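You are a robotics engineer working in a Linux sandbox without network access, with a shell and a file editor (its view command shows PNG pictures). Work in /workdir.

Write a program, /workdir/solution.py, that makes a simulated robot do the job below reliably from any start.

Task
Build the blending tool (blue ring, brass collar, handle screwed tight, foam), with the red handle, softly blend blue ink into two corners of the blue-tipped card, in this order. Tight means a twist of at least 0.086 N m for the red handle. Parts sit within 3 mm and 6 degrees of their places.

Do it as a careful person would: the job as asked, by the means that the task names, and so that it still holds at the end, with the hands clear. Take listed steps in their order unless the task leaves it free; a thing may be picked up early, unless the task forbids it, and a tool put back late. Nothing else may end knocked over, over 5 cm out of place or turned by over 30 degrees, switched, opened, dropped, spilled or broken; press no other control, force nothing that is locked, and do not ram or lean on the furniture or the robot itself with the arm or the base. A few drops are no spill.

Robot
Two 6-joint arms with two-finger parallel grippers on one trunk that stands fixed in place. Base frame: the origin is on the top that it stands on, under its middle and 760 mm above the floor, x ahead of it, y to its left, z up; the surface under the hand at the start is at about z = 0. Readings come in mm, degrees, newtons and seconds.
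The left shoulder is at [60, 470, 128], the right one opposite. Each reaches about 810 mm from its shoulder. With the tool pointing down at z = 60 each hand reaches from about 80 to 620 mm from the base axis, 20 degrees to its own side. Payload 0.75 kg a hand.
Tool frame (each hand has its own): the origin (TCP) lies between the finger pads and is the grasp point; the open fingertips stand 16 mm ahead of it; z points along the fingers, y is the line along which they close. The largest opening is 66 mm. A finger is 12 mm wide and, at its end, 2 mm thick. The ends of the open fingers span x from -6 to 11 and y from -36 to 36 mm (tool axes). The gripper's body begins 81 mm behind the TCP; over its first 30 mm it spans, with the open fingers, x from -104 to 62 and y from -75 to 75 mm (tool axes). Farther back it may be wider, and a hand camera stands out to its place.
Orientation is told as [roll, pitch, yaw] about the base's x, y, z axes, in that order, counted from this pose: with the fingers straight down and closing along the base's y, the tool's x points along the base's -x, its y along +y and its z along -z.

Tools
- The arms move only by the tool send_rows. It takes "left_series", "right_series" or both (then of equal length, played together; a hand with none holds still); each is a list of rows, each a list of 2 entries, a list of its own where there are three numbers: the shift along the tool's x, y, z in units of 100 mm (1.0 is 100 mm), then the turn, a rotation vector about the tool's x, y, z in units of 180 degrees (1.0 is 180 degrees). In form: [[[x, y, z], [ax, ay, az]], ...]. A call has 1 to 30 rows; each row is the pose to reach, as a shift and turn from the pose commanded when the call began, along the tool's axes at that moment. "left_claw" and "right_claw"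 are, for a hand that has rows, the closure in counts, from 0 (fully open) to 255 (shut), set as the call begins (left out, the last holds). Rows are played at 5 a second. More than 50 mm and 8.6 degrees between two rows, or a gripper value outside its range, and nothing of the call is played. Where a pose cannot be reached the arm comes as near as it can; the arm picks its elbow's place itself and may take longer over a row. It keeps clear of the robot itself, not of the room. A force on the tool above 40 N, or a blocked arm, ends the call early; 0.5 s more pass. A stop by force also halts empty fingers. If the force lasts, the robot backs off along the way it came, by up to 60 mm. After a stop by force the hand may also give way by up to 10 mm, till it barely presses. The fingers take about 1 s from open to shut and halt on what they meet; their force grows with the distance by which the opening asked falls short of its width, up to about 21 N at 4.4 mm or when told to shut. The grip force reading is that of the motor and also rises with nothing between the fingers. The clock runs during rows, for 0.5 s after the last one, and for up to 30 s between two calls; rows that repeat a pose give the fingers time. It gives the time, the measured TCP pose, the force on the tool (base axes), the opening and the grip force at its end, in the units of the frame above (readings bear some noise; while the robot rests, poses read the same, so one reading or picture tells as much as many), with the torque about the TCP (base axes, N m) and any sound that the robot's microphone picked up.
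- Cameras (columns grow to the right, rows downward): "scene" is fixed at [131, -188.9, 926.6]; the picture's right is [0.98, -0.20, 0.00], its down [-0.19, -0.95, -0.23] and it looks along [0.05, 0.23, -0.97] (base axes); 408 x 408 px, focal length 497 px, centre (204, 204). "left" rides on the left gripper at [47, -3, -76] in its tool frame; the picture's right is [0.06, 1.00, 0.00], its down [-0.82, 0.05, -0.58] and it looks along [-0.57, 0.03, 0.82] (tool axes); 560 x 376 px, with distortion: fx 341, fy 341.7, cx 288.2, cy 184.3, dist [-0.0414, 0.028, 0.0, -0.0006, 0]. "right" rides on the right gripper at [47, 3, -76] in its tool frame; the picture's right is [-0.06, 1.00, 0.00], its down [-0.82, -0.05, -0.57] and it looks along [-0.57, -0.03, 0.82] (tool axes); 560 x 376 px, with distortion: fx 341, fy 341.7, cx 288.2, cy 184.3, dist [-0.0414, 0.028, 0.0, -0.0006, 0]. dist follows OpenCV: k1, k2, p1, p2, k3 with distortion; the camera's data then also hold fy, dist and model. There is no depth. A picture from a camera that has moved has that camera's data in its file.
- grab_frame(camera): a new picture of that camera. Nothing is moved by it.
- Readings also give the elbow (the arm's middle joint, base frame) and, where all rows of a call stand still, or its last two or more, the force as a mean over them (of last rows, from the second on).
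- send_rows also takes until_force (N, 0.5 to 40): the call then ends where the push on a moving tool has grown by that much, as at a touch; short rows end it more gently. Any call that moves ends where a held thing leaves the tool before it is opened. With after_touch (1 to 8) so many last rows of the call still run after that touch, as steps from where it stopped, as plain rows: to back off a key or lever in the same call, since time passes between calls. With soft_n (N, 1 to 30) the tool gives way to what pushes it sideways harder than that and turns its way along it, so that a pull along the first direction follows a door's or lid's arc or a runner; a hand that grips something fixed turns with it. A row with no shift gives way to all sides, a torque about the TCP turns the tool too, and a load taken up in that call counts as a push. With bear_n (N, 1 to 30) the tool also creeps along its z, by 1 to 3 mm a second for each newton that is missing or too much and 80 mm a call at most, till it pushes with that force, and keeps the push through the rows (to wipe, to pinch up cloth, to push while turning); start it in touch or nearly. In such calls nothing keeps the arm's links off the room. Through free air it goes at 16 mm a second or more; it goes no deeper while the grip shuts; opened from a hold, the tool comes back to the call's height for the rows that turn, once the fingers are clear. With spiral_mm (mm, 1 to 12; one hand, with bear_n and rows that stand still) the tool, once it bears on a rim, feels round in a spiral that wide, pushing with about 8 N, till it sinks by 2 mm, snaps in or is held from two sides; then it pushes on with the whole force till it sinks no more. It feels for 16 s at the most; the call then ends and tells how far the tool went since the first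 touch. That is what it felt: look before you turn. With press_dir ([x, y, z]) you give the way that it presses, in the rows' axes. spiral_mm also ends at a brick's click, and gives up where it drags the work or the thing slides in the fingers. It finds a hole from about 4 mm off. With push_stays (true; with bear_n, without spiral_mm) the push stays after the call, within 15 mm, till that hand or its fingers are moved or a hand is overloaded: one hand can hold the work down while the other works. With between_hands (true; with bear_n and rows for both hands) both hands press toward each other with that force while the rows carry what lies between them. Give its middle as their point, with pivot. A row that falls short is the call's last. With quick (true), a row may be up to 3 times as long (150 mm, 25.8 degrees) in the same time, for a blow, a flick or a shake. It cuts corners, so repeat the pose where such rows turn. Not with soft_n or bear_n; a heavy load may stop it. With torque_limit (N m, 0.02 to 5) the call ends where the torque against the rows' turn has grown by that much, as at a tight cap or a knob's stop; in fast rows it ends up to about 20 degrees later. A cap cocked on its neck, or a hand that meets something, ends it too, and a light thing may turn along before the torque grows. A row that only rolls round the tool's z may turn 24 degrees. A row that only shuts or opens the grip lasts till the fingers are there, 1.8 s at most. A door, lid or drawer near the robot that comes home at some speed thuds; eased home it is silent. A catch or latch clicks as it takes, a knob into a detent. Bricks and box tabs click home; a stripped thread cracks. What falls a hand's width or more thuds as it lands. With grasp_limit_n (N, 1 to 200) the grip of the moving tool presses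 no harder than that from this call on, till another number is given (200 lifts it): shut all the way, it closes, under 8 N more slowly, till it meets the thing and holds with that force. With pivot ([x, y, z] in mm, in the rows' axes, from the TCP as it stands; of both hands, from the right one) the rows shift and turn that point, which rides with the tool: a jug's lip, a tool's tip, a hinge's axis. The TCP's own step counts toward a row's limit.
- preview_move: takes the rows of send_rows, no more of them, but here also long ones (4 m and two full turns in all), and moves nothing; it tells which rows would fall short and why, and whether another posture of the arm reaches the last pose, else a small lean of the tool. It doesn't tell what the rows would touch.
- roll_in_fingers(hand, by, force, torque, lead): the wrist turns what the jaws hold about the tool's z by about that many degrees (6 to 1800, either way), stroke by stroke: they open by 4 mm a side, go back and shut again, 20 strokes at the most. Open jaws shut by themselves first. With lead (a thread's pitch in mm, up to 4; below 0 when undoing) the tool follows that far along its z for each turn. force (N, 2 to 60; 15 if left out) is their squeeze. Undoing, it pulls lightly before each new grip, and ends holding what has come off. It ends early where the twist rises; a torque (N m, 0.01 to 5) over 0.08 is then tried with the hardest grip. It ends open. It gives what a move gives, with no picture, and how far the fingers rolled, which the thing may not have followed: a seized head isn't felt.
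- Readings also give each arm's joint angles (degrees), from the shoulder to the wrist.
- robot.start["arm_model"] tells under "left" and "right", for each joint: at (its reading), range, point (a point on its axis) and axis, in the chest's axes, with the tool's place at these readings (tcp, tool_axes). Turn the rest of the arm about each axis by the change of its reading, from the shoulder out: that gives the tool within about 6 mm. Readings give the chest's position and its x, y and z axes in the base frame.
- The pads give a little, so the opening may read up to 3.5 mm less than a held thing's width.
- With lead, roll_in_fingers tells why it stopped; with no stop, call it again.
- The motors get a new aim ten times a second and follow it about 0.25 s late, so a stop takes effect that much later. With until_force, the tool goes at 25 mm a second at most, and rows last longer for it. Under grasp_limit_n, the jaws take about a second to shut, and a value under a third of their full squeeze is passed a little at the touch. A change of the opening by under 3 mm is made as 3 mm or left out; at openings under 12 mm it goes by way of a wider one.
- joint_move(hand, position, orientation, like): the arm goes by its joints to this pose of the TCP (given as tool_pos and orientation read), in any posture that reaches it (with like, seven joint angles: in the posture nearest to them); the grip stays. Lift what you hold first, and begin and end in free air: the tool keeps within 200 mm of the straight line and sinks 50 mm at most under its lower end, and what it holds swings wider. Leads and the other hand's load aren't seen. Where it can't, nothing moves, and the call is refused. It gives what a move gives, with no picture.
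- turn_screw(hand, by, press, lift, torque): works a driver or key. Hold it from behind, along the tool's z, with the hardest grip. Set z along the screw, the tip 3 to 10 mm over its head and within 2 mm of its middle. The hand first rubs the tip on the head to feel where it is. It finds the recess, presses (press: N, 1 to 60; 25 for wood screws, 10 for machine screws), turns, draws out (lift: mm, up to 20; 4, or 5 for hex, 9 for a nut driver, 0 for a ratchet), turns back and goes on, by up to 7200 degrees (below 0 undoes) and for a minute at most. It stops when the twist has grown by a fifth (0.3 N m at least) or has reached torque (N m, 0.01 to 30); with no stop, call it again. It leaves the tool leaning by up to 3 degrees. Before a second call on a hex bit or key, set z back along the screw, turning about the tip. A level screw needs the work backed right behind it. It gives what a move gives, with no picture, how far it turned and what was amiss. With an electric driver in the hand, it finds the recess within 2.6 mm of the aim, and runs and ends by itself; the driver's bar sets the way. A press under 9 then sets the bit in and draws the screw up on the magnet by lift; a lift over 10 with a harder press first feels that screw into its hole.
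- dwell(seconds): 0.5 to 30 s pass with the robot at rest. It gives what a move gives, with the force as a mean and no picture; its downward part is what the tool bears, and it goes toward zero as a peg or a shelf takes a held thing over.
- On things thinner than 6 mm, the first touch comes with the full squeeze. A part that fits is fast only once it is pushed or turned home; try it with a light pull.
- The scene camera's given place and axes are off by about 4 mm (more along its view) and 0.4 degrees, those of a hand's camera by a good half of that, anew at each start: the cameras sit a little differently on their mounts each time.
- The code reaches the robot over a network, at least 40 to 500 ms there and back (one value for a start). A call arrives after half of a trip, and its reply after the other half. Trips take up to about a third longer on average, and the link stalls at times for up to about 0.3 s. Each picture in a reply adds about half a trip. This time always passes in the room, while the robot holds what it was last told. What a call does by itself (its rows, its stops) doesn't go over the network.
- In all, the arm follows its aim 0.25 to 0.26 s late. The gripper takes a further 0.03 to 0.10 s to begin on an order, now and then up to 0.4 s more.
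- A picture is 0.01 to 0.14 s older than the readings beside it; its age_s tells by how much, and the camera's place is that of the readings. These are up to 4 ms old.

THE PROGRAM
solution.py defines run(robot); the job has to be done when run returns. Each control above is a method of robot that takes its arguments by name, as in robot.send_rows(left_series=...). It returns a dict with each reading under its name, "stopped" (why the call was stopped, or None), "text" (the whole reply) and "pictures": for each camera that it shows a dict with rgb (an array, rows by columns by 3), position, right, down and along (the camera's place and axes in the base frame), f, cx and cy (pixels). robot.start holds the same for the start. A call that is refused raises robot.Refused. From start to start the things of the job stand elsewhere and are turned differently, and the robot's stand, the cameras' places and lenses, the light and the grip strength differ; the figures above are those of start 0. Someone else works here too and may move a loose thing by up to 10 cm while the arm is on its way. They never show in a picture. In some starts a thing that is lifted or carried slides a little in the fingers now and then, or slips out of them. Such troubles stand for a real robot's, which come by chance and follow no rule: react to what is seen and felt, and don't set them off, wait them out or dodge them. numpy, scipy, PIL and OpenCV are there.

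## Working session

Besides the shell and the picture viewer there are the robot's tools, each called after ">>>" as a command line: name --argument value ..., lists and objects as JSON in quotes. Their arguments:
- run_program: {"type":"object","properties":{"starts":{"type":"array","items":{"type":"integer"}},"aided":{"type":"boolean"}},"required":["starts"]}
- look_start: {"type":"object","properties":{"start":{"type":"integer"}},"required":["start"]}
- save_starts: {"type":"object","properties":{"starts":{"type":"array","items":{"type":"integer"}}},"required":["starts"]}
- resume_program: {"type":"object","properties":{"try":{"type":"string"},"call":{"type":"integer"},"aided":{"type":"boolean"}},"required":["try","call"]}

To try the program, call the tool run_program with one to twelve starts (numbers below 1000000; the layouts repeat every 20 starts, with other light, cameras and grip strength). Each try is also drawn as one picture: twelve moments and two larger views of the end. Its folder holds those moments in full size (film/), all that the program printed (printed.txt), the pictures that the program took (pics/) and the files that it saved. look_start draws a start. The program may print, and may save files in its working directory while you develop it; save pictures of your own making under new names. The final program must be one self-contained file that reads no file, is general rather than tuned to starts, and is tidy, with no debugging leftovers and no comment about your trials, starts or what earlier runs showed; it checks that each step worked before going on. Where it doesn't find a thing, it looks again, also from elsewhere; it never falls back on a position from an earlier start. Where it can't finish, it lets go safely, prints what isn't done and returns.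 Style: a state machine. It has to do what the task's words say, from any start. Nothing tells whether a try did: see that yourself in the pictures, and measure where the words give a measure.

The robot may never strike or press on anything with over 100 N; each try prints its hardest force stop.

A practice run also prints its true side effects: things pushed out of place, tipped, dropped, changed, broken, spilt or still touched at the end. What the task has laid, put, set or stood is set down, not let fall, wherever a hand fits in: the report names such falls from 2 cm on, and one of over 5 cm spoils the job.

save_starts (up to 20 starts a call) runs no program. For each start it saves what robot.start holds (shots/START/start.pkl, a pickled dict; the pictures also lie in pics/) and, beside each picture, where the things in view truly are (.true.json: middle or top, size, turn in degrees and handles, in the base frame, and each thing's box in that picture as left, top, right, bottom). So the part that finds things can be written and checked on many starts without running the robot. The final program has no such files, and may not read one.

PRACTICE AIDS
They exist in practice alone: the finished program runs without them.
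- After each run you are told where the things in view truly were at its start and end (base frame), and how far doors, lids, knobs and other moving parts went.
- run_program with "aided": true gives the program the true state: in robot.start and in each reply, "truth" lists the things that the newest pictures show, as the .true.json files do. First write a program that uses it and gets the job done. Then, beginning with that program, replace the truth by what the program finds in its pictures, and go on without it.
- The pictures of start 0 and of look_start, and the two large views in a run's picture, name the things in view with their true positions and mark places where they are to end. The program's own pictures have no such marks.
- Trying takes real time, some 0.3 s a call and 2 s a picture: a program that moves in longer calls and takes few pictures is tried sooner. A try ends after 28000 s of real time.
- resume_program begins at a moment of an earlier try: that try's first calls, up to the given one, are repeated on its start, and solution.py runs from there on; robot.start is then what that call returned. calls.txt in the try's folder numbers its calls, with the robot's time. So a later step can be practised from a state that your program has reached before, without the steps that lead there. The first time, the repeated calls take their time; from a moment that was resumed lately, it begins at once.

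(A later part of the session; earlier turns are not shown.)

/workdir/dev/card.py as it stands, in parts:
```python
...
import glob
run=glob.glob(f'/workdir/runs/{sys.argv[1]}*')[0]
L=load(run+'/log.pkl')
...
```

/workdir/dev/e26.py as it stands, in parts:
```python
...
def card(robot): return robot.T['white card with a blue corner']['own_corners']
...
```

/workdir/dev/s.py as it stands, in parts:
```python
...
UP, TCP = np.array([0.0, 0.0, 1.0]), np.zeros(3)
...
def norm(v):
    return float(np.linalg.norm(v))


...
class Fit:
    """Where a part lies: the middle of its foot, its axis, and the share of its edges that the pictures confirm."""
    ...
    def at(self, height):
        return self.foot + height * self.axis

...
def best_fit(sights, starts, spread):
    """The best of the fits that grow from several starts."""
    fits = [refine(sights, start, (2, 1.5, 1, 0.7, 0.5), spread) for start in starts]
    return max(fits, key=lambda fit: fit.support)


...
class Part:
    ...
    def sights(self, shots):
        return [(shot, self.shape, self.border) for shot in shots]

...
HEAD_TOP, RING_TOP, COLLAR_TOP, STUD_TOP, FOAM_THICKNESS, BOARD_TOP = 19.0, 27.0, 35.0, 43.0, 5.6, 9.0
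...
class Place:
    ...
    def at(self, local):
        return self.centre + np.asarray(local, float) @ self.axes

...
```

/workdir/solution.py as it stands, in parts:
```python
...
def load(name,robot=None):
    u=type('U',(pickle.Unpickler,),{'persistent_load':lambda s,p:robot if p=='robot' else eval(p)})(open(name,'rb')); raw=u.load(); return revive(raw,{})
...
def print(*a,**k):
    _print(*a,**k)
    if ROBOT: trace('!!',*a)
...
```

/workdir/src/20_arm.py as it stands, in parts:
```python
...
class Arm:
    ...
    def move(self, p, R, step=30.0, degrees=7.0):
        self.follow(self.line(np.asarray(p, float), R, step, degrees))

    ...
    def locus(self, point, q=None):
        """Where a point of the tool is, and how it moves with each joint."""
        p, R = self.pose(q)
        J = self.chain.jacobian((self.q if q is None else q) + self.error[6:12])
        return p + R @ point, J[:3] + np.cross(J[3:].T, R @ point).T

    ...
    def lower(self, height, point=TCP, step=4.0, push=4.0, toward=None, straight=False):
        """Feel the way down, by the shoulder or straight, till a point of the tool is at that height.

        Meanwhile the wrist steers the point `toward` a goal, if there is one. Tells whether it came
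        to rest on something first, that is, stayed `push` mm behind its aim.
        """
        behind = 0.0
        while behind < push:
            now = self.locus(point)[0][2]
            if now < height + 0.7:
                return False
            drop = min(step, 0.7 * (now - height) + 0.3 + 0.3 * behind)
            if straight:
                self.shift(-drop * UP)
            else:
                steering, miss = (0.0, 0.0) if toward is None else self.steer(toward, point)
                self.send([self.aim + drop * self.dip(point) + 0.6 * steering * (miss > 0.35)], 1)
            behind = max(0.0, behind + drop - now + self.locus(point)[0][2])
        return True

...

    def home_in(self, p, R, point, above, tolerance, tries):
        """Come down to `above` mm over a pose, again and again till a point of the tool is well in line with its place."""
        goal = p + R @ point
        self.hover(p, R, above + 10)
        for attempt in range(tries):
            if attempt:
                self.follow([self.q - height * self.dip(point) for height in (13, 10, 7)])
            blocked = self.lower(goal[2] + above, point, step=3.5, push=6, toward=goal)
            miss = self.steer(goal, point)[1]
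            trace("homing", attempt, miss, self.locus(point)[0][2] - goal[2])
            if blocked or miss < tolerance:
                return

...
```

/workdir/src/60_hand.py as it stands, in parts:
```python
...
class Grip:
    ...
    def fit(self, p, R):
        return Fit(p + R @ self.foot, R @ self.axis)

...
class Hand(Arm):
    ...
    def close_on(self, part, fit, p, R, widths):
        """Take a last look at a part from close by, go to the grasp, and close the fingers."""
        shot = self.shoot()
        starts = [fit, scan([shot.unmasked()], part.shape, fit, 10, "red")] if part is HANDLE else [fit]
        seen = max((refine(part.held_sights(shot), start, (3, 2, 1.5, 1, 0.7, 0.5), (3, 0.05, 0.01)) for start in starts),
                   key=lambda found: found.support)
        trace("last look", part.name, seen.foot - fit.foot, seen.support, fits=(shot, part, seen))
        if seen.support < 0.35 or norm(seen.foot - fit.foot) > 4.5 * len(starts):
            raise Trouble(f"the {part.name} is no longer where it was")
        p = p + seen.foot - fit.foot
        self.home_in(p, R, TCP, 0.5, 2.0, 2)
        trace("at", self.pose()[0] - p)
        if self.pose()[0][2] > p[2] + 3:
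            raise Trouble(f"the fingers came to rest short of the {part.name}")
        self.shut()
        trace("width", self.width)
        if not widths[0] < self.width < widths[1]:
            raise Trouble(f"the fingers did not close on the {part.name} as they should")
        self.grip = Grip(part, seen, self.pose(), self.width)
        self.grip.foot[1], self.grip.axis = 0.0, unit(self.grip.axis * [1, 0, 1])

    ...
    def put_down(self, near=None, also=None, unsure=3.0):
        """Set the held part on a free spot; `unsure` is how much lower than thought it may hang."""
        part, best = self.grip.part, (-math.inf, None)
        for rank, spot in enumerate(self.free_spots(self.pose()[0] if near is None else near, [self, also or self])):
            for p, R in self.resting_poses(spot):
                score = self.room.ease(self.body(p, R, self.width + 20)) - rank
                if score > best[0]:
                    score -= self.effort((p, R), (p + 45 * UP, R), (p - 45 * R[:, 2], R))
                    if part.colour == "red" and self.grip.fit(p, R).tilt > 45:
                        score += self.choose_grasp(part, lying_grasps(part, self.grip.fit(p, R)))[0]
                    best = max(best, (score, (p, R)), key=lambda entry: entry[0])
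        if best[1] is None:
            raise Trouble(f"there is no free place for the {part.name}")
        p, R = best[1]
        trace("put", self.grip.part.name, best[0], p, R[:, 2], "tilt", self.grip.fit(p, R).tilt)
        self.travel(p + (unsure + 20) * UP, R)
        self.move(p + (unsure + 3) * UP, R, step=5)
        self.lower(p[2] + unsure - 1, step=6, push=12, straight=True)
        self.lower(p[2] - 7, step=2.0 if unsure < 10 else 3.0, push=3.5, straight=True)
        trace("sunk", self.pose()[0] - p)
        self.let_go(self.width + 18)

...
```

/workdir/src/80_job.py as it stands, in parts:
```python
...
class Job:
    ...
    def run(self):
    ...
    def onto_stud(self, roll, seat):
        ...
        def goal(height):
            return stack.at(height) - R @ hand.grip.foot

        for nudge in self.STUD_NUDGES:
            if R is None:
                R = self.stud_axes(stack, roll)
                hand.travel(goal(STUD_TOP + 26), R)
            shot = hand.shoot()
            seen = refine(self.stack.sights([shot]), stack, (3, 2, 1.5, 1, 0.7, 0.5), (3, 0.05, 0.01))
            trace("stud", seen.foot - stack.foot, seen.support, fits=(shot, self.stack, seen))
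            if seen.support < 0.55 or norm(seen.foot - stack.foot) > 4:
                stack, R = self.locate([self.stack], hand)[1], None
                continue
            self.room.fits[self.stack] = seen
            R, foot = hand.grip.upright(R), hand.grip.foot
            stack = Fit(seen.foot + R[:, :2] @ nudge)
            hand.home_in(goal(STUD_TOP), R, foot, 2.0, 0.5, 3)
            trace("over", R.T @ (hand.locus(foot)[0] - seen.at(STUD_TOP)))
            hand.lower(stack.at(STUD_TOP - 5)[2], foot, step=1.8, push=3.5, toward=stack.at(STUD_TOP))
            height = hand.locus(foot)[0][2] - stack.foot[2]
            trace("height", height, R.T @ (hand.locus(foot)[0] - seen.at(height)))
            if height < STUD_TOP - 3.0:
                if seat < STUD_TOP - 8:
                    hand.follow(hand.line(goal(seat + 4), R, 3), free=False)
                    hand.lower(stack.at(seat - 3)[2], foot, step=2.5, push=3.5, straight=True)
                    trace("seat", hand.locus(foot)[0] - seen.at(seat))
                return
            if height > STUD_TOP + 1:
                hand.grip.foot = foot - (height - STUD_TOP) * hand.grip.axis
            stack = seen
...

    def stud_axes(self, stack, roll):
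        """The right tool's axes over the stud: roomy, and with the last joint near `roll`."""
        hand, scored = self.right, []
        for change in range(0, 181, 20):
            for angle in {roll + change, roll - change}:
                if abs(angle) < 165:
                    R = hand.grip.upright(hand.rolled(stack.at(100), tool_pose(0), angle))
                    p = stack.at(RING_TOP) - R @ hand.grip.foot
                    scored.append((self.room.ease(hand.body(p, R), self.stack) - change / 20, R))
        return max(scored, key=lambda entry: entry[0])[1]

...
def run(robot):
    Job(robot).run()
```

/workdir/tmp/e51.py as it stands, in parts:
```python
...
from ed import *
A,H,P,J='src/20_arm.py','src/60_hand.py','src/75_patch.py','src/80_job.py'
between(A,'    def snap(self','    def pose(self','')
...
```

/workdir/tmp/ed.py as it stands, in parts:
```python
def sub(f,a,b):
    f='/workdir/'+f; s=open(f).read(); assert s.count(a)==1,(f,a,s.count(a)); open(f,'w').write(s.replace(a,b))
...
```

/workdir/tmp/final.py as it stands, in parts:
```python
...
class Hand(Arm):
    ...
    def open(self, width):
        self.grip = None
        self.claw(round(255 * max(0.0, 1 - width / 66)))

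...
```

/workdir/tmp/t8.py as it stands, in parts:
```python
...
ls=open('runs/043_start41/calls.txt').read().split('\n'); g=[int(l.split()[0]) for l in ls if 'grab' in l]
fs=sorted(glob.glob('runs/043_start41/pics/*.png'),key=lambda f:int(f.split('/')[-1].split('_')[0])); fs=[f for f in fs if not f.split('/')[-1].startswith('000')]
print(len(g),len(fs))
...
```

```bash
cd /workdir && python - <<'E'
import sys; sys.path.insert(0,'tmp')
from ed import *
sub('src/80_job.py','''            if seen.support < 0.55 or norm(seen.foot - stack.foot) > 4:
                stack, R =''','''            if seen.support < 0.55 and self.clings(shot):
                hand.move(goal(STUD_TOP + 4), R, step=5)
                hand.lower(stack.at(STUD_TOP - 10)[2], hand.grip.foot, step=2.0, push=3.5, straight=True)
                return
            if seen.support < 0.55 or norm(seen.foot - stack.foot) > 4:
                stack, R =''')
sub('src/80_job.py','''            if height < STUD_TOP - 3.0:''','''            if height < STUD_TOP - 2.4:''')
sub('src/80_job.py','''    def stud_axes(self, stack, roll):''','''    def clings(self, shot):
        """Whether the part in the right hand is on the stud after all, and has lifted the head with it."""
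        held = self.right.grip.fit(*shot.tool)
        starts = [Fit(held.at(depth - STUD_TOP), held.axis) for depth in (2, 5)]
        return best_fit(self.stack.sights([shot]), starts, (1, 2, 0.01)).support > 0.6

    def stud_axes(self, stack, roll):''')
sub('src/20_arm.py','''            behind = max(0.0, behind + drop - now + self.locus(point)[0][2])
''','''            sunk = now - self.locus(point)[0][2]
            behind = 0.0 if straight and sunk > drop / 2 else max(0.0, behind + drop - sunk)
''')
sub('src/60_hand.py','''        self.lower(p[2] + unsure - 1, step=6, push=12, straight=True)
        self.lower(p[2] - 7, step=2.0 if unsure < 10 else 3.0, push=3.5, straight=True)
''','''        if not self.lower(p[2] + 2, step=5, push=10, straight=True):
            self.lower(p[2] - 7, step=2.0, push=3.5, straight=True)
''')
sub('src/20_arm.py','''    def home_in(self, p, R, point, above, tolerance, tries):''','''    def home_in(self, p, R, point, above, tolerance, tries, push=6.0):''')
sub('src/20_arm.py','''step=3.5, push=6, toward=goal)''','''step=3.5, push=push, toward=goal)''')
sub('src/60_hand.py','''self.home_in(p, R, TCP, 0.5, 2.0, 2)''','''self.home_in(p, R, TCP, 0.5, 2.0, 2, push=10)''')
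E
sh dev/mk.sh; for s in 82 83 84 98 91 94; do echo "--- $s"; grep '^tint\|^brush\|^height\|^twist\|^sunk\|SOUND' runs/054_start$s/trace.txt | cut -c1-40 | sed -E 's/^sunk \[ *[^ ]+ +[^ ]+ +([^ ]+) *\]/sunk \1/; s/\[[^]]*\]?//g; s/^brush ([^ ]+) [^ ]+ ([^ ]+).*/b\1x\2/; s/^tint . ([^ ]+).*/t\1/; s/^twist ([^ ]+).*/tw\1/' | tr '\n' ';' ; echo; done
python - <<'E'
import subprocess,cv2,numpy as np
ims=[]
for s in (82,83,84,98,91,94):
    subprocess.run(['python','dev/card.py',f'054_start{s}','c-1']); im=cv2.imread('tmp/v.png'); ims.append(im[:,:608])
cv2.imwrite('tmp/v.png',cv2.resize(np.vstack([np.hstack(ims[k:k+2]) for k in (0,2,4)]),None,fx=.8,fy=.8,interpolation=cv2.INTER_AREA))
E
```

```text
--- 82
height 36.86 ;height 36.50 ;sunk -1.08;height 38.29 ;tw0.15;sunk -0.89;sunk -0.65;t0.02;b1.50x10;t0.33;b0.90x4;t0.40;t0.00;b0.90x12;t0.14;b0.90x12;t0.37;sunk -0.49;
--- 83
height 37.51 ;height 38.45 ;sunk -0.62;height 37.74 ;tw0.02;tw0.15;sunk -0.51;sunk -0.4;t0.00;b1.50x10;t0.29;b0.90x4;t0.29;t0.29;b1.50x4;t0.38;t0.00;b1.50x12;t0.17;b1.50x12;t0.36;b1.50x4;t0.34;t0.34;b2.10x4;t0.41;sunk -0.85;
--- 84
height 38.45 ;height 38.56 ;sunk -2.98;sunk -0.34;height 40.16 ;sunk 27.1;tw0.04;tw0.19;sunk -0.04;sunk 0.09;sunk 22.03;t0.00;b1.50x10;t0.09;b2.10x12;t0.42;t0.02;b2.10x12;t0.16;b2.10x12;t0.41;sunk -0.67;
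--- 98
height 37.03 ;height 37.84 ;sunk -0.05;height 38.32 ;tw0.09;tw0.18;sunk 0.;sunk -0.12;t0.00;b1.50x10;t0.17;b1.50x12;t0.35;b1.50x4;t0.43;t0.00;b1.50x12;t0.22;b1.50x10;t0.41;sunk -0.73;
--- 91
height 36.09 ;height 36.87 ;sunk -0.44;height 37.93 ;tw-0.01;tw0.02;tw0.03;tw0.18;sunk -0.84;sunk 0.41;t0.00;b1.50x10;t0.18;b1.50x12;t0.41;t0.00;b1.50x12;t0.20;b1.50x12;t0.43;sunk -0.04;
--- 94
height 38.29 ;height 38.20 ;sunk -0.95;height 38.19 ;tw0.13;tw0.19;sunk -0.09;sunk -0.23;t0.00;b1.50x10;t0.09;b2.10x12;t0.39;t0.00;b2.10x12;t0.13;b2.70x12;t0.30;b2.70x6;t0.39;sunk -0.97;
```

View /workdir/tmp/v.png

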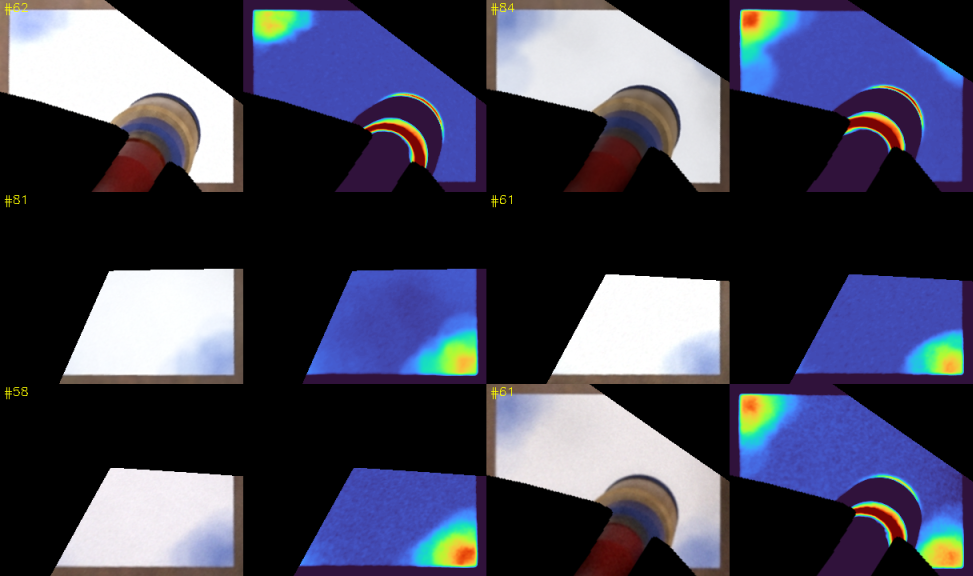

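```bash
cd /workdir; python dev/final.py | grep -v 'unused def'; grep -n 'trace\|mark(\|truth\|open(' solution.py | grep -v 'def open\|\.open(' ; python - <<'E'
import runpy,sys,pickle
g=runpy.run_path('/workdir/solution.py')
class R:
    start=pickle.load(open('/workdir/shots/4/start.pkl','rb')); Refused=KeyError
print(g['Job'](R()).state)
E
sed -n 1,26p solution.py; grep -n '^# ---' solution.py; sed -n '/def onto_stud/,/def stud_axes/p' solution.py; grep -n '#' solution.py | grep -v '# ---' | cut -c1-160
```

```text
undefined []
2183 lines, longest 134
State.CALIBRATE
"""Builds the blending tool and blends blue ink into two corners of the blue-tipped card.

The arms are first calibrated on the table's grain, with their hand cameras. The right hand then stacks ring,
collar and handle on the head, tightens the handle while the left hand holds the head, and presses the foam on.
The left hand inks the foam and rubs two blank corners of the card till they are softly blue.

`Job` is the state machine. It looks at the tool after each step and after any trouble, and goes on from what it sees.
Lengths are in mm in the base frame; `p` is a place and `R` holds axes as columns.
"""
import collections
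import copy
import enum
import functools
import itertools
import math

import cv2
import numpy as np
from scipy.spatial.transform import Rotation

UP, TCP = np.array([0.0, 0.0, 1.0]), np.zeros(3)
TOOL_DOWN = np.diag([-1.0, 1.0, -1.0])


class Trouble(Exception):
    """A step did not work; the state machine decides what comes next."""
29:# ---------------------------------------------------------------- geometry
135:# ---------------------------------------------------------------- the arms
416:# ---------------------------------------------------------------- the room that a hand takes up
441:# ---------------------------------------------------------------- calibration on the table's grain
663:# ---------------------------------------------------------------- fitting turned parts to pictures
909:# ---------------------------------------------------------------- the parts, and finding them
1028:# ---------------------------------------------------------------- flat things: board, card and ink pad
1124:# ---------------------------------------------------------------- the room
1192:# ---------------------------------------------------------------- a hand at work
1501:# ---------------------------------------------------------------- ways to grasp the parts
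1552:# ---------------------------------------------------------------- blending
1579:# ---------------------------------------------------------------- the job
    def onto_stud(self, roll, seat):
        """Lower the part in the right hand over the stud, down to the height `seat` over the head's foot."""
        hand, stack, R = self.right, self.room.fits[self.stack], None

        def goal(height):
            return stack.at(height) - R @ hand.grip.foot

        for nudge in self.STUD_NUDGES:
            if R is None:
                R = self.stud_axes(stack, roll)
                hand.travel(goal(STUD_TOP + 26), R)
            shot = hand.shoot()
            seen = refine(self.stack.sights([shot]), stack, (3, 2, 1.5, 1, 0.7, 0.5), (3, 0.05, 0.01))
            if seen.support < 0.55 and self.clings(shot):
                hand.move(goal(STUD_TOP + 4), R, step=5)
                hand.lower(stack.at(STUD_TOP - 10)[2], hand.grip.foot, step=2.0, push=3.5, straight=True)
                return
            if seen.support < 0.55 or norm(seen.foot - stack.foot) > 4:
                stack, R = self.locate([self.stack], hand)[1], None
                continue
            self.room.fits[self.stack] = seen
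            R, foot = hand.grip.upright(R), hand.grip.foot
            stack = Fit(seen.foot + R[:, :2] @ nudge)
            hand.home_in(goal(STUD_TOP), R, foot, 2.0, 0.5, 3)
            hand.lower(stack.at(STUD_TOP - 5)[2], foot, step=1.8, push=3.5, toward=stack.at(STUD_TOP))
            height = hand.locus(foot)[0][2] - stack.foot[2]
            if height < STUD_TOP - 2.4:
                if seat < STUD_TOP - 8:
                    hand.follow(hand.line(goal(seat + 4), R, 3), free=False)
                    hand.lower(stack.at(seat - 3)[2], foot, step=2.5, push=3.5, straight=True)
                return
            if height > STUD_TOP + 1:
                hand.grip.foot = foot - (height - STUD_TOP) * hand.grip.axis
            stack = seen
            hand.move(goal(STUD_TOP + 26), R, step=7)
        raise Trouble(f"the {hand.grip.part.name} does not go over the stud")

    def clings(self, shot):
        """Whether the part in the right hand is on the stud after all, and has lifted the head with it."""
        held = self.right.grip.fit(*shot.tool)
        starts = [Fit(held.at(depth - STUD_TOP), held.axis) for depth in (2, 5)]
        return best_fit(self.stack.sights([shot]), starts, (1, 2, 0.01)).support > 0.6

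    def stud_axes(self, stack, roll):
665:# Brightness, red over green and green over blue, as logarithms and counted from the table's.
1556:    # The tint that is aimed at, the least and most that a rub should add to it, and how far a rub goes to each side.
1581:# The middle of the right hand's side of the table, and the place where the two hands meet.
1583:# The handle's thread (turns, mm a turn), the openings that hold its ferrule, and the twist that counts as tight (N m).
1608:    # Where to aim beside the stud's middle (tool x and y), attempt by attempt.
1610:    # Yaw, lean, sideways tip and distance of the calibration's views, for the right hand.
1613:    # Place and yaw of the views over each hand's side of the table, and of further ones for a wider search.
```

>>> run_program --starts '[100,105,106,107,109,112]'

```text
start 100: the program ran to its end; ended at 1156 s after 645 calls; force stops 0; side effects: none; picture: runs/055_start100/film.png
truly, at the start (base frame, mm): wooden head middle [345.0, -118.0, 22.0], turned -4.0 degrees; blue ring middle [258.0, -61.0, 4.0], turned 131.0 degrees; brass collar middle [419.0, -17.0, 4.0], turned -79.0 degrees; fresh foam disc middle [260.0, -131.0, 12.0], turned -83.0 degrees; red handle middle [184.0, -60.0, 9.0], turned 156.0 degrees; white card with a blue corner middle [289.0, 177.0, 1.0], its own corners [[220.0, 231.0, 0.0], [219.0, 123.0, 0.0], [359.0, 122.0, 0.0], [359.0, 230.0, 0.0]], 100% lying open; blue foam pad middle [342.0, 99.0, 19.0], turned -84.0 degrees; blending tool for blue ink middle [303.0, 94.0, 13.0], turned -84.0 degrees; black ink pad lid middle [504.0, 35.0, 12.0], turned -106.0 degrees; black ink pad middle [504.0, 35.0, 8.0], turned -106.0 degrees; heat tool switch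 middle [355.0, -386.0, 55.0], turned to -12.0 degrees (shut -12.0, open 12.0); rubber roller middle [335.0, -270.0, 16.0], turned to 1.8 degrees (shut 0.0, open 360.0); craft heat tool middle [296.0, -385.0, 25.0], turned -90.0 degrees; ink roller middle [267.0, -270.0, 7.0], turned -90.0 degrees; teal ink pad lid middle [500.0, 160.0, 12.0], turned -87.0 degrees; teal ink pad middle [500.0, 160.0, 8.0], turned -87.0 degrees
truly, at the end (base frame, mm): wooden head middle [278.0, -19.0, 28.0], turned -169.0 degrees; blue ring middle [277.0, -20.0, 29.0], turned 173.0 degrees; brass collar middle [278.0, -19.0, 37.0], turned 1.0 degrees; fresh foam disc middle [278.0, -19.0, 3.0], turned -126.0 degrees; red handle middle [278.0, -19.0, 69.0], turned 162.0 degrees; white card with a blue corner middle [298.0, 186.0, 1.0], its own corners [[227.0, 239.0, 0.0], [229.0, 131.0, 0.0], [369.0, 133.0, 0.0], [367.0, 241.0, 0.0]], 100% lying open; embosser lever middle [267.0, -590.0, 115.0], turned to -0.0 degrees (shut 0.0, open 33.0); heat tool switch middle [355.0, -386.0, 55.0], turned to -12.0 degrees (shut -12.0, open 12.0); craft heat tool middle [296.0, -385.0, 25.0], turned -90.0 degrees; embosser die middle [310.0, -590.0, 23.0], slid to -0.0 (shut 0.0, open 8.0); seal embosser middle [287.0, -590.0, 43.0], turned -90.0 degrees; blue ink pad middle [267.0, 320.0, 8.0], turned -44.0 degrees; rubber roller middle [335.0, -270.0, 16.0], turned to 1.8 degrees (shut 0.0, open 360.0); ink roller middle [267.0, -270.0, 7.0], turned -90.0 degrees; craft heat tool cord middle [521.0, -447.0, 8.0]; sponge middle [530.0, -610.0, 16.0]
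truly, parts that move: heat tool switch turns from -12 (shut) to 12 (open) degrees: -12 at the start, -12 to -12 on the way, -12 at the end; rubber roller turns from 0 (shut) to 360 (open) degrees: 1.8 at the start, 1.8 to 1.8 on the way, 1.8 at the end; embosser lever turns from 0 (shut) to 33 (open) degrees: -0 at the start, -0 to -0 on the way, -0 at the end; embosser die slides from 0 (shut) to 8 (open) mm: -0 at the start, -0 to -0 on the way, -0 at the end
The handle is tight: its twist rose by 0.20 N m.
A corner is blended, to a tint of 0.40.
A corner is blended, to a tint of 0.38.
The job is done.

start 105: the program ran to its end; ended at 1219 s after 702 calls; force stops 0; side effects: none; picture: runs/055_start105/film.png
truly, at the start (base frame, mm): wooden head middle [239.0, -52.0, 22.0], turned 94.0 degrees; blue ring middle [324.0, -68.0, 4.0], turned -31.0 degrees; brass collar middle [330.0, -143.0, 4.0], turned 45.0 degrees; fresh foam disc middle [220.0, -130.0, 12.0], turned -96.0 degrees; red handle middle [181.0, -43.0, 9.0], turned 164.0 degrees; white card with a blue corner middle [289.0, 177.0, 1.0], its own corners [[220.0, 231.0, 0.0], [219.0, 123.0, 0.0], [359.0, 122.0, 0.0], [359.0, 230.0, 0.0]], 100% lying open; blending tool for blue ink middle [303.0, 94.0, 13.0], turned -84.0 degrees; blue foam pad middle [342.0, 99.0, 19.0], turned -84.0 degrees; heat tool switch middle [355.0, -386.0, 55.0], turned to -12.0 degrees (shut -12.0, open 12.0); blending parts board middle [191.0, -153.0, 9.0], turned 84.0 degrees; black ink pad lid middle [504.0, 35.0, 12.0], turned -106.0 degrees; black ink pad middle [504.0, 35.0, 8.0], turned -106.0 degrees; rubber roller middle [335.0, -270.0, 16.0], turned to 1.8 degrees (shut 0.0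, open 360.0); craft heat tool middle [296.0, -385.0, 25.0], turned -90.0 degrees; ink roller middle [267.0, -270.0, 7.0], turned -90.0 degrees; rubber stamp middle [505.0, -100.0, 12.0], turned -76.0 degrees
truly, at the end (base frame, mm): wooden head middle [288.0, -20.0, 28.0], turned -64.0 degrees; blue ring middle [289.0, -20.0, 29.0], turned 177.0 degrees; brass collar middle [289.0, -20.0, 37.0], turned -75.0 degrees; fresh foam disc middle [288.0, -19.0, 3.0], turned -95.0 degrees; red handle middle [288.0, -20.0, 69.0], turned 10.0 degrees; white card with a blue corner middle [282.0, 174.0, 1.0], its own corners [[214.0, 230.0, 0.0], [210.0, 122.0, 0.0], [350.0, 117.0, 0.0], [354.0, 225.0, 0.0]], 100% lying open; embosser lever middle [267.0, -590.0, 115.0], turned to -0.0 degrees (shut 0.0, open 33.0); heat tool switch middle [355.0, -386.0, 55.0], turned to -12.0 degrees (shut -12.0, open 12.0); craft heat tool middle [296.0, -385.0, 25.0], turned -90.0 degrees; embosser die middle [310.0, -590.0, 23.0], slid to -0.0 (shut 0.0, open 8.0); seal embosser middle [287.0, -590.0, 43.0], turned -90.0 degrees; blue ink pad lid middle [349.0, 350.0, 7.0], turned -59.0 degrees; blue ink pad middle [264.0, 298.0, 8.0], turned -54.0 degrees; red ink pad lid middle [500.0, 405.0, 12.0], turned -79.0 degrees; rubber roller middle [335.0, -270.0, 16.0], turned to 1.8 degrees (shut 0.0, open 360.0); red ink pad middle [500.0, 405.0, 8.0], turned -79.0 degrees
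truly, parts that move: heat tool switch turns from -12 (shut) to 12 (open) degrees: -12 at the start, -12 to -12 on the way, -12 at the end; rubber roller turns from 0 (shut) to 360 (open) degrees: 1.8 at the start, 1.8 to 1.8 on the way, 1.8 at the end; embosser lever turns from 0 (shut) to 33 (open) degrees: -0 at the start, -0 to -0 on the way, -0 at the end; mister trigger turns from 0 (shut) to 22 (open) degrees: -0 at the start, -0 to -0 on the way, -0 at the end; embosser die slides from 0 (shut) to 8 (open) mm: -0 at the start, -0 to -0 on the way, -0 at the end
Trouble with standing the handle up: the red handle is no longer where it was
The handle is tight: its twist rose by 0.16 N m.
A corner is blended, to a tint of 0.43.
A corner is blended, to a tint of 0.39.
The job is done.

start 106: the program ran to its end; ended at 1310 s after 668 calls; force stops 0; side effects: none; picture: runs/055_start106/film.png
truly, at the start (base frame, mm): wooden head middle [251.0, -59.0, 22.0], turned 91.0 degrees; blue ring middle [189.0, -64.0, 4.0], turned -79.0 degrees; brass collar middle [300.0, -62.0, 4.0], turned 48.0 degrees; fresh foam disc middle [278.0, -124.0, 12.0], turned -90.0 degrees; red handle middle [363.0, -155.0, 9.0], turned 8.0 degrees; white card with a blue corner middle [289.0, 177.0, 1.0], its own corners [[220.0, 231.0, 0.0], [219.0, 123.0, 0.0], [359.0, 122.0, 0.0], [359.0, 230.0, 0.0]], 100% lying open; blending tool for blue ink middle [303.0, 94.0, 13.0], turned -84.0 degrees; blue foam pad middle [342.0, 99.0, 19.0], turned -84.0 degrees; heat tool switch middle [355.0, -386.0, 55.0], turned to -12.0 degrees (shut -12.0, open 12.0); blending parts board middle [252.0, -150.0, 9.0], turned 90.0 degrees; craft heat tool middle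 [296.0, -385.0, 25.0], turned -90.0 degrees; rubber roller middle [335.0, -270.0, 16.0], turned to 1.8 degrees (shut 0.0, open 360.0); black ink pad lid middle [504.0, 35.0, 12.0], turned -106.0 degrees; black ink pad middle [504.0, 35.0, 8.0], turned -106.0 degrees; rubber stamp middle [505.0, -100.0, 12.0], turned -76.0 degrees; craft heat tool cord middle [521.0, -447.0, 8.0]
truly, at the end (base frame, mm): wooden head middle [278.0, -17.0, 28.0], turned -66.0 degrees; blue ring middle [277.0, -18.0, 29.0], turned 57.0 degrees; brass collar middle [277.0, -17.0, 37.0], turned -40.0 degrees; fresh foam disc middle [278.0, -18.0, 3.0], turned -82.0 degrees; red handle middle [278.0, -17.0, 69.0], turned 179.0 degrees; white card with a blue corner middle [290.0, 177.0, 1.0], its own corners [[220.0, 230.0, 0.0], [221.0, 122.0, 0.0], [361.0, 124.0, 0.0], [359.0, 232.0, 0.0]], 100% lying open; embosser lever middle [267.0, -590.0, 115.0], turned to -0.0 degrees (shut 0.0, open 33.0); heat tool switch middle [355.0, -386.0, 55.0], turned to -12.0 degrees (shut -12.0, open 12.0); craft heat tool middle [296.0, -385.0, 25.0], turned -90.0 degrees; embosser die middle [310.0, -590.0, 23.0], slid to -0.0 (shut 0.0, open 8.0); seal embosser middle [287.0, -590.0, 43.0], turned -90.0 degrees; blue ink pad lid middle [362.0, 376.0, 7.0], turned -35.0 degrees; blue ink pad middle [304.0, 294.0, 8.0], turned -30.0 degrees; rubber roller middle [335.0, -270.0, 16.0], turned to 1.8 degrees (shut 0.0, open 360.0); ink roller middle [267.0, -270.0, 7.0], turned -90.0 degrees; red ink pad lid middle [500.0, 405.0, 12.0], turned -79.0 degrees
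truly, parts that move: heat tool switch turns from -12 (shut) to 12 (open) degrees: -12 at the start, -12 to -12 on the way, -12 at the end; rubber roller turns from 0 (shut) to 360 (open) degrees: 1.8 at the start, 1.8 to 1.8 on the way, 1.8 at the end; mister trigger turns from 0 (shut) to 22 (open) degrees: -0 at the start, -0 to -0 on the way, -0 at the end; embosser lever turns from 0 (shut) to 33 (open) degrees: -0 at the start, -0 to -0 on the way, -0 at the end; embosser die slides from 0 (shut) to 8 (open) mm: -0 at the start, -0 to -0 on the way, -0 at the end
The handle is tight: its twist rose by 0.11 N m.
A corner is blended, to a tint of 0.41.
A corner is blended, to a tint of 0.37.
The job is done.

start 107: the program ran to its end; ended at 1221 s after 659 calls; force stops 0; side effects: none; picture: runs/055_start107/film.png
truly, at the start (base frame, mm): wooden head middle [290.0, -57.0, 22.0], turned -168.0 degrees; blue ring middle [343.0, -40.0, 4.0], turned -46.0 degrees; brass collar middle [334.0, -129.0, 4.0], turned 114.0 degrees; fresh foam disc middle [263.0, -141.0, 12.0], turned -92.0 degrees; red handle middle [214.0, -54.0, 9.0], turned -21.0 degrees; white card with a blue corner middle [289.0, 177.0, 1.0], its own corners [[220.0, 231.0, 0.0], [219.0, 123.0, 0.0], [359.0, 122.0, 0.0], [359.0, 230.0, 0.0]], 100% lying open; rubber roller middle [335.0, -270.0, 16.0], turned to 1.8 degrees (shut 0.0, open 360.0); blue foam pad middle [342.0, 99.0, 19.0], turned -84.0 degrees; blending tool for blue ink middle [303.0, 94.0, 13.0], turned -84.0 degrees; heat tool switch middle [355.0, -386.0, 55.0], turned to -12.0 degrees (shut -12.0, open 12.0); ink roller middle [267.0, -270.0, 7.0], turned -90.0 degrees; craft heat tool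 middle [296.0, -385.0, 25.0], turned -90.0 degrees; blending parts board middle [236.0, -166.0, 9.0], turned 88.0 degrees; black ink pad lid middle [504.0, 35.0, 12.0], turned -106.0 degrees; flower stamp middle [505.0, -270.0, 12.0], turned -80.0 degrees; black ink pad middle [504.0, 35.0, 8.0], turned -106.0 degrees
truly, at the end (base frame, mm): wooden head middle [280.0, -23.0, 28.0], turned -9.0 degrees; blue ring middle [279.0, -23.0, 29.0], turned 79.0 degrees; brass collar middle [279.0, -23.0, 37.0], turned -86.0 degrees; fresh foam disc middle [279.0, -22.0, 3.0], turned -116.0 degrees; red handle middle [280.0, -23.0, 69.0], turned 128.0 degrees; white card with a blue corner middle [294.0, 179.0, 1.0], its own corners [[225.0, 235.0, 0.0], [222.0, 127.0, 0.0], [362.0, 123.0, 0.0], [365.0, 231.0, 0.0]], 100% lying open; embosser lever middle [267.0, -590.0, 115.0], turned to -0.0 degrees (shut 0.0, open 33.0); heat tool switch middle [355.0, -386.0, 55.0], turned to -12.0 degrees (shut -12.0, open 12.0); craft heat tool middle [296.0, -385.0, 25.0], turned -90.0 degrees; embosser die middle [310.0, -590.0, 23.0], slid to -0.0 (shut 0.0, open 8.0); seal embosser middle [287.0, -590.0, 43.0], turned -90.0 degrees; blue ink pad middle [296.0, 302.0, 8.0], turned -27.0 degrees; rubber roller middle [335.0, -270.0, 16.0], turned to 1.8 degrees (shut 0.0, open 360.0); ink roller middle [267.0, -270.0, 7.0], turned -90.0 degrees; craft heat tool cord middle [521.0, -447.0, 8.0]; sponge middle [530.0, -610.0, 16.0]
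truly, parts that move: rubber roller turns from 0 (shut) to 360 (open) degrees: 1.8 at the start, 1.8 to 1.8 on the way, 1.8 at the end; heat tool switch turns from -12 (shut) to 12 (open) degrees: -12 at the start, -12 to -12 on the way, -12 at the end; embosser lever turns from 0 (shut) to 33 (open) degrees: -0 at the start, -0 to -0 on the way, -0 at the end; embosser die slides from 0 (shut) to 8 (open) mm: -0 at the start, -0 to -0 on the way, -0 at the end
Trouble with the blue ring: the blue ring is no longer where it was
The handle is tight: its twist rose by 0.18 N m.
A corner is blended, to a tint of 0.42.
A corner is blended, to a tint of 0.50.
The job is done.

start 109: the program ran to its end; ended at 1339 s after 665 calls; force stops 0; side effects: none; picture: runs/055_start109/film.png
truly, at the start (base frame, mm): wooden head middle [225.0, -42.0, 22.0], turned 89.0 degrees; blue ring middle [352.0, -75.0, 4.0], turned 96.0 degrees; brass collar middle [179.0, -181.0, 4.0], turned -83.0 degrees; fresh foam disc middle [297.0, -134.0, 12.0], turned -91.0 degrees; red handle middle [284.0, -51.0, 9.0], turned 27.0 degrees; white card with a blue corner middle [289.0, 177.0, 1.0], its own corners [[220.0, 231.0, 0.0], [219.0, 123.0, 0.0], [359.0, 122.0, 0.0], [359.0, 230.0, 0.0]], 100% lying open; blending tool for blue ink middle [303.0, 94.0, 13.0], turned -84.0 degrees; blue foam pad middle [342.0, 99.0, 19.0], turned -84.0 degrees; rubber roller middle [335.0, -270.0, 16.0], turned to 1.8 degrees (shut 0.0, open 360.0); heat tool switch middle [355.0, -386.0, 55.0], turned to -12.0 degrees (shut -12.0, open 12.0); ink roller middle [267.0, -270.0, 7.0], turned -90.0 degrees; craft heat tool middle [296.0, -385.0, 25.0], turned -90.0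 degrees; blending parts board middle [270.0, -159.0, 9.0], turned 89.0 degrees; black ink pad lid middle [504.0, 35.0, 12.0], turned -106.0 degrees; black ink pad middle [504.0, 35.0, 8.0], turned -106.0 degrees; flower stamp middle [505.0, -270.0, 12.0], turned -80.0 degrees
truly, at the end (base frame, mm): wooden head middle [285.0, -18.0, 28.0], turned -50.0 degrees; blue ring middle [285.0, -19.0, 29.0], turned -2.0 degrees; brass collar middle [284.0, -18.0, 37.0], turned -168.0 degrees; fresh foam disc middle [285.0, -18.0, 3.0], turned -73.0 degrees; red handle middle [285.0, -18.0, 69.0], turned -117.0 degrees; white card with a blue corner middle [301.0, 187.0, 1.0], its own corners [[229.0, 239.0, 0.0], [232.0, 131.0, 0.0], [372.0, 135.0, 0.0], [369.0, 243.0, 0.0]], 100% lying open; embosser lever middle [267.0, -590.0, 115.0], turned to -0.0 degrees (shut 0.0, open 33.0); heat tool switch middle [355.0, -386.0, 55.0], turned to -12.0 degrees (shut -12.0, open 12.0); craft heat tool middle [296.0, -385.0, 25.0], turned -90.0 degrees; embosser die middle [310.0, -590.0, 23.0], slid to -0.0 (shut 0.0, open 8.0); blue ink pad lid middle [279.0, 396.0, 7.0], turned -32.0 degrees; seal embosser middle [287.0, -590.0, 43.0], turned -90.0 degrees; blue ink pad middle [227.0, 311.0, 8.0], turned -27.0 degrees; rubber roller middle [335.0, -270.0, 16.0], turned to 1.8 degrees (shut 0.0, open 360.0); red ink pad lid middle [500.0, 405.0, 12.0], turned -79.0 degrees; red ink pad middle [500.0, 405.0, 8.0], turned -79.0 degrees
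truly, parts that move: rubber roller turns from 0 (shut) to 360 (open) degrees: 1.8 at the start, 1.8 to 1.8 on the way, 1.8 at the end; heat tool switch turns from -12 (shut) to 12 (open) degrees: -12 at the start, -12 to -12 on the way, -12 at the end; embosser lever turns from 0 (shut) to 33 (open) degrees: -0 at the start, -0 to -0 on the way, -0 at the end; embosser die slides from 0 (shut) to 8 (open) mm: -0 at the start, -0 to -0 on the way, -0 at the end
The handle is tight: its twist rose by 0.17 N m.
Trouble with passing the tool to the left hand: the tool has slid in the fingers
A corner is blended, to a tint of 0.44.
A corner is blended, to a tint of 0.42.
The job is done.

start 112: the program ran to its end; ended at 4080 s after 2032 calls; force stops 0; side effects: none; picture: runs/055_start112/film.png
truly, at the start (base frame, mm): wooden head middle [193.0, -101.0, 22.0], turned -11.0 degrees; blue ring middle [173.0, -162.0, 4.0], turned -86.0 degrees; brass collar middle [349.0, -220.0, 4.0], turned -150.0 degrees; fresh foam disc middle [278.0, -174.0, 12.0], turned -90.0 degrees; red handle middle [297.0, -99.0, 9.0], turned -62.0 degrees; white card with a blue corner middle [289.0, 127.0, 1.0], its own corners [[220.0, 181.0, 0.0], [219.0, 73.0, 0.0], [359.0, 72.0, 0.0], [359.0, 180.0, 0.0]], 100% lying open; blending tool for blue ink middle [303.0, 44.0, 13.0], turned -84.0 degrees; blue foam pad middle [342.0, 49.0, 19.0], turned -84.0 degrees; heat tool switch middle [355.0, -436.0, 55.0], turned to -12.0 degrees (shut -12.0, open 12.0); craft heat tool middle [296.0, -435.0, 25.0], turned -90.0 degrees; black ink pad lid middle [504.0, -15.0, 12.0], turned -106.0 degrees; rubber roller middle [335.0, -320.0, 16.0], turned to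 1.8 degrees (shut 0.0, open 360.0); black ink pad middle [504.0, -15.0, 8.0], turned -106.0 degrees; blending parts board middle [252.0, -200.0, 9.0], turned 90.0 degrees; embosser lever middle [268.0, -640.0, 115.0], turned to -0.0 degrees (shut 0.0, open 33.0); teal ink pad lid middle [500.0, 110.0, 12.0], turned -87.0 degrees
truly, at the end (base frame, mm): wooden head middle [192.0, 255.0, 29.0], turned -118.0 degrees; blue ring middle [192.0, 254.0, 30.0], turned 74.0 degrees; brass collar middle [192.0, 254.0, 38.0], turned 144.0 degrees; fresh foam disc middle [194.0, 254.0, 3.0], turned -62.0 degrees; red handle middle [194.0, 256.0, 70.0], turned -97.0 degrees; white card with a blue corner middle [286.0, 122.0, 1.0], its own corners [[220.0, 181.0, 0.0], [213.0, 73.0, 0.0], [352.0, 64.0, 0.0], [359.0, 172.0, 0.0]], 100% lying open; embosser lever middle [268.0, -640.0, 115.0], turned to -0.0 degrees (shut 0.0, open 33.0); heat tool switch middle [355.0, -436.0, 55.0], turned to -12.0 degrees (shut -12.0, open 12.0); craft heat tool middle [296.0, -435.0, 25.0], turned -90.0 degrees; blank white card middle [275.0, 475.0, 1.0], its own corners [[202.0, 525.0, 0.0], [208.0, 417.0, 0.0], [348.0, 425.0, 0.0], [342.0, 533.0, 0.0]], 100% lying open; embosser die middle [310.0, -640.0, 23.0], slid to -0.0 (shut 0.0, open 8.0); white gift tag blank middle [435.0, 480.0, 1.0], its own corners [[396.0, 511.0, 0.0], [390.0, 458.0, 0.0], [474.0, 449.0, 0.0], [480.0, 502.0, 0.0]], 100% lying open; seal embosser middle [287.0, -640.0, 43.0], turned -90.0 degrees; blue ink pad middle [272.0, 331.0, 8.0], turned -87.0 degrees; rubber roller middle [335.0, -320.0, 16.0], turned to 1.8 degrees (shut 0.0, open 360.0); blue ink pad lid middle [365.0, 326.0, 7.0], turned -94.0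 degrees
truly, parts that move: heat tool switch turns from -12 (shut) to 12 (open) degrees: -12 at the start, -12 to -12 on the way, -12 at the end; rubber roller turns from 0 (shut) to 360 (open) degrees: 1.8 at the start, 1.8 to 1.8 on the way, 1.8 at the end; embosser lever turns from 0 (shut) to 33 (open) degrees: -0 at the start, -0 to -0 on the way, -0 at the end; embosser die slides from 0 (shut) to 8 (open) mm: -0 at the start, -0 to -0 on the way, -0 at the end
The handle is tight: its twist rose by 0.18 N m.
Trouble with blending two corners: it makes no headway
Not done: two blended corners; standing the tool on the table
```

```bash
cd /workdir; cp runs/055_start112/solution.py tmp/final_v1.py; ls runs/055_start112 ; ls runs/055_start112/pics | wc -l; ls runs/055_start112/pics | tail -4; head -c 1200 runs/055_start112/calls.txt; echo; grep -n grab_frame runs/055_start112/calls.txt | sed -n '58,76p' | cut -c1-100
```

```text
calls.txt
film
film.png
pics
printed.txt
solution.py
384
982_left.json
982_left.png
984_left.json
984_left.png
1 4.5 s send_rows
2 8.1 s send_rows
3 8.3 s grab_frame
4 10.4 s send_rows
5 10.5 s grab_frame
6 14.4 s send_rows
7 14.5 s grab_frame
8 19.8 s send_rows
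9 21.2 s send_rows
10 21.4 s grab_frame
11 26.9 s send_rows
12 29.1 s send_rows
13 29.3 s grab_frame
14 34.3 s send_rows
15 34.5 s grab_frame
16 38.3 s send_rows
17 38.5 s grab_frame
18 41.8 s send_rows
19 41.9 s grab_frame
20 46.3 s send_rows
21 46.5 s grab_frame
22 50.7 s send_rows
23 50.9 s grab_frame
24 55.0 s send_rows
25 55.1 s grab_frame
26 59.2 s send_rows
27 59.3 s grab_frame
28 64.5 s send_rows
29 66.6 s send_rows
30 70.6 s send_rows
31 70.8 s grab_frame
32 72.9 s send_rows
33 73.1 s grab_frame
34 77.2 s send_rows
35 77.4 s grab_frame
36 82.9 s send_rows
37 84.3 s send_rows
38 84.5 s grab_frame
39 90.1 s send_rows
40 92.3 s send_rows
41 92.5 s grab_frame
42 97.6 s send_rows
43 97.8 s grab_frame
44 101.5 s send_rows
45 101.7 s grab_frame
46 105.0 s send_rows
47 105.2 s grab_frame
48 109.3 s send_rows
49 109.5 s grab_frame
50 113.4 s send_rows
51 113.6 s grab_frame
52 117.8 s send_rows
53 117.9 s grab_frame
54 130.4 s send_rows
55 134.3 s send_rows
56 134.4 s grab_frame
57 138.2 s send_rows
58 138.4 s grab_frame
59 140.5 s s
327:327 557.7 s grab_frame
329:329 561.6 s grab_frame
331:331 568.7 s grab_frame
333:333 572.7 s grab_frame
336:336 577.0 s grab_frame
343:343 589.5 s grab_frame
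363:363 620.8 s grab_frame
365:365 624.5 s grab_frame
370:370 641.6 s grab_frame
377:377 651.8 s grab_frame
380:380 662.1 s grab_frame
382:382 667.9 s grab_frame
410:410 707.3 s grab_frame
412:412 713.3 s grab_frame
443:443 780.1 s grab_frame
445:445 785.9 s grab_frame
481:481 865.9 s grab_frame
483:483 871.5 s grab_frame
485:485 877.6 s grab_frame
```

View /workdir/runs/055_start112/film.png

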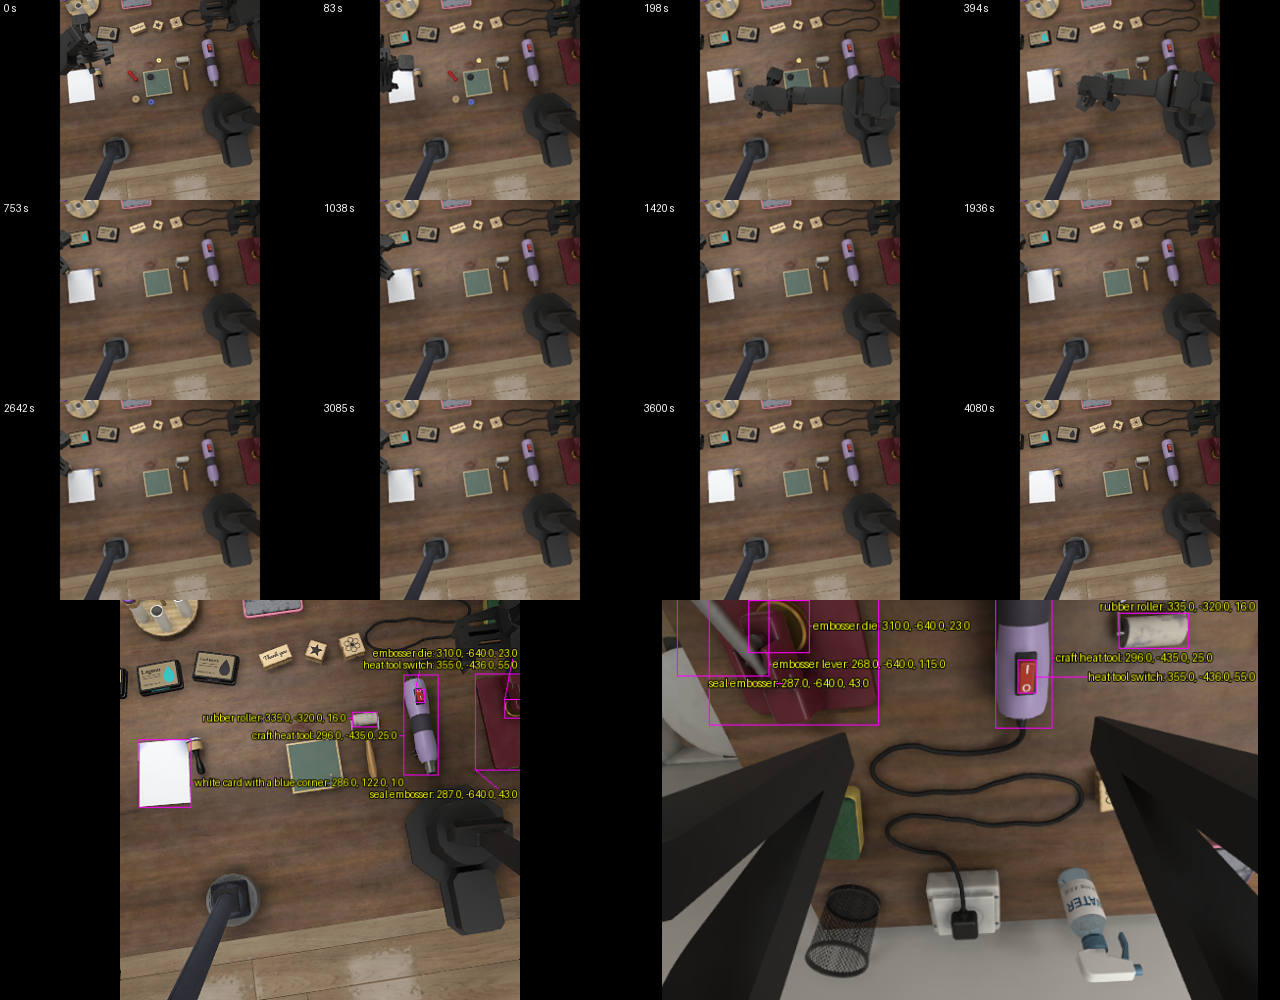

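```bash
cd /workdir && cat > dev/pics.py <<'E'
# usage: python dev/pics.py run n,n,.. [cols] [scale] [x0,y0,x1,y1]; n<0 counts from the end
import sys,glob,cv2,numpy as np,os
d=glob.glob(f'/workdir/runs/{sys.argv[1]}*')[0]
fs=sorted(glob.glob(d+'/pics/*.png'),key=lambda f:int(os.path.basename(f).split('_')[0]))
num={int(os.path.basename(f).split('_')[0]):f for f in fs}
cols=int(sys.argv[3]) if len(sys.argv)>3 else 3; sc=float(sys.argv[4]) if len(sys.argv)>4 else .7
ims=[]
for n in map(int,sys.argv[2].split(',')):
    f=fs[n] if n<0 else num[n]; im=cv2.imread(f)
    if len(sys.argv)>5: x0,y0,x1,y1=map(int,sys.argv[5].split(',')); im=im[y0:y1,x0:x1]
    im=cv2.resize(im,None,fx=sc,fy=sc,interpolation=cv2.INTER_AREA if sc<1 else cv2.INTER_CUBIC); cv2.putText(im,os.path.basename(f)[:-4],(4,14),0,.5,(0,255,255),1); ims.append(im)
while len(ims)%cols: ims.append(ims[0]*0)
cv2.imwrite('/workdir/tmp/v.png',np.vstack([np.hstack(ims[k:k+cols]) for k in range(0,len(ims),cols)]))
E
ls runs/055_start112/pics/*.png | xargs -n1 basename | sort -n | sed -n '60,90p' | tr '\n' ' '; python dev/pics.py 055_start112 343,363,365,377,380,382,410,445,-1 3 0.75
```

```text
354_right.png 369_right.png 371_right.png 373_right.png 376_right.png 379_right.png 386_right.png 407_right.png 409_right.png 415_left.png 422_left.png 425_left.png 427_left.png 456_left.png 459_left.png 491_left.png 493_left.png 531_left.png 533_left.png 535_left.png 538_left.png 566_left.png 568_left.png 606_left.png 608_left.png 645_left.png 647_left.png 649_left.png 651_left.png 681_left.png 683_left.png Traceback (most recent call last):
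  File "/workdir/dev/pics.py", line 9, in <module>
    f=fs[n] if n<0 else num[n]; im=cv2.imread(f)
                        ~~~^^^
KeyError: 343
```

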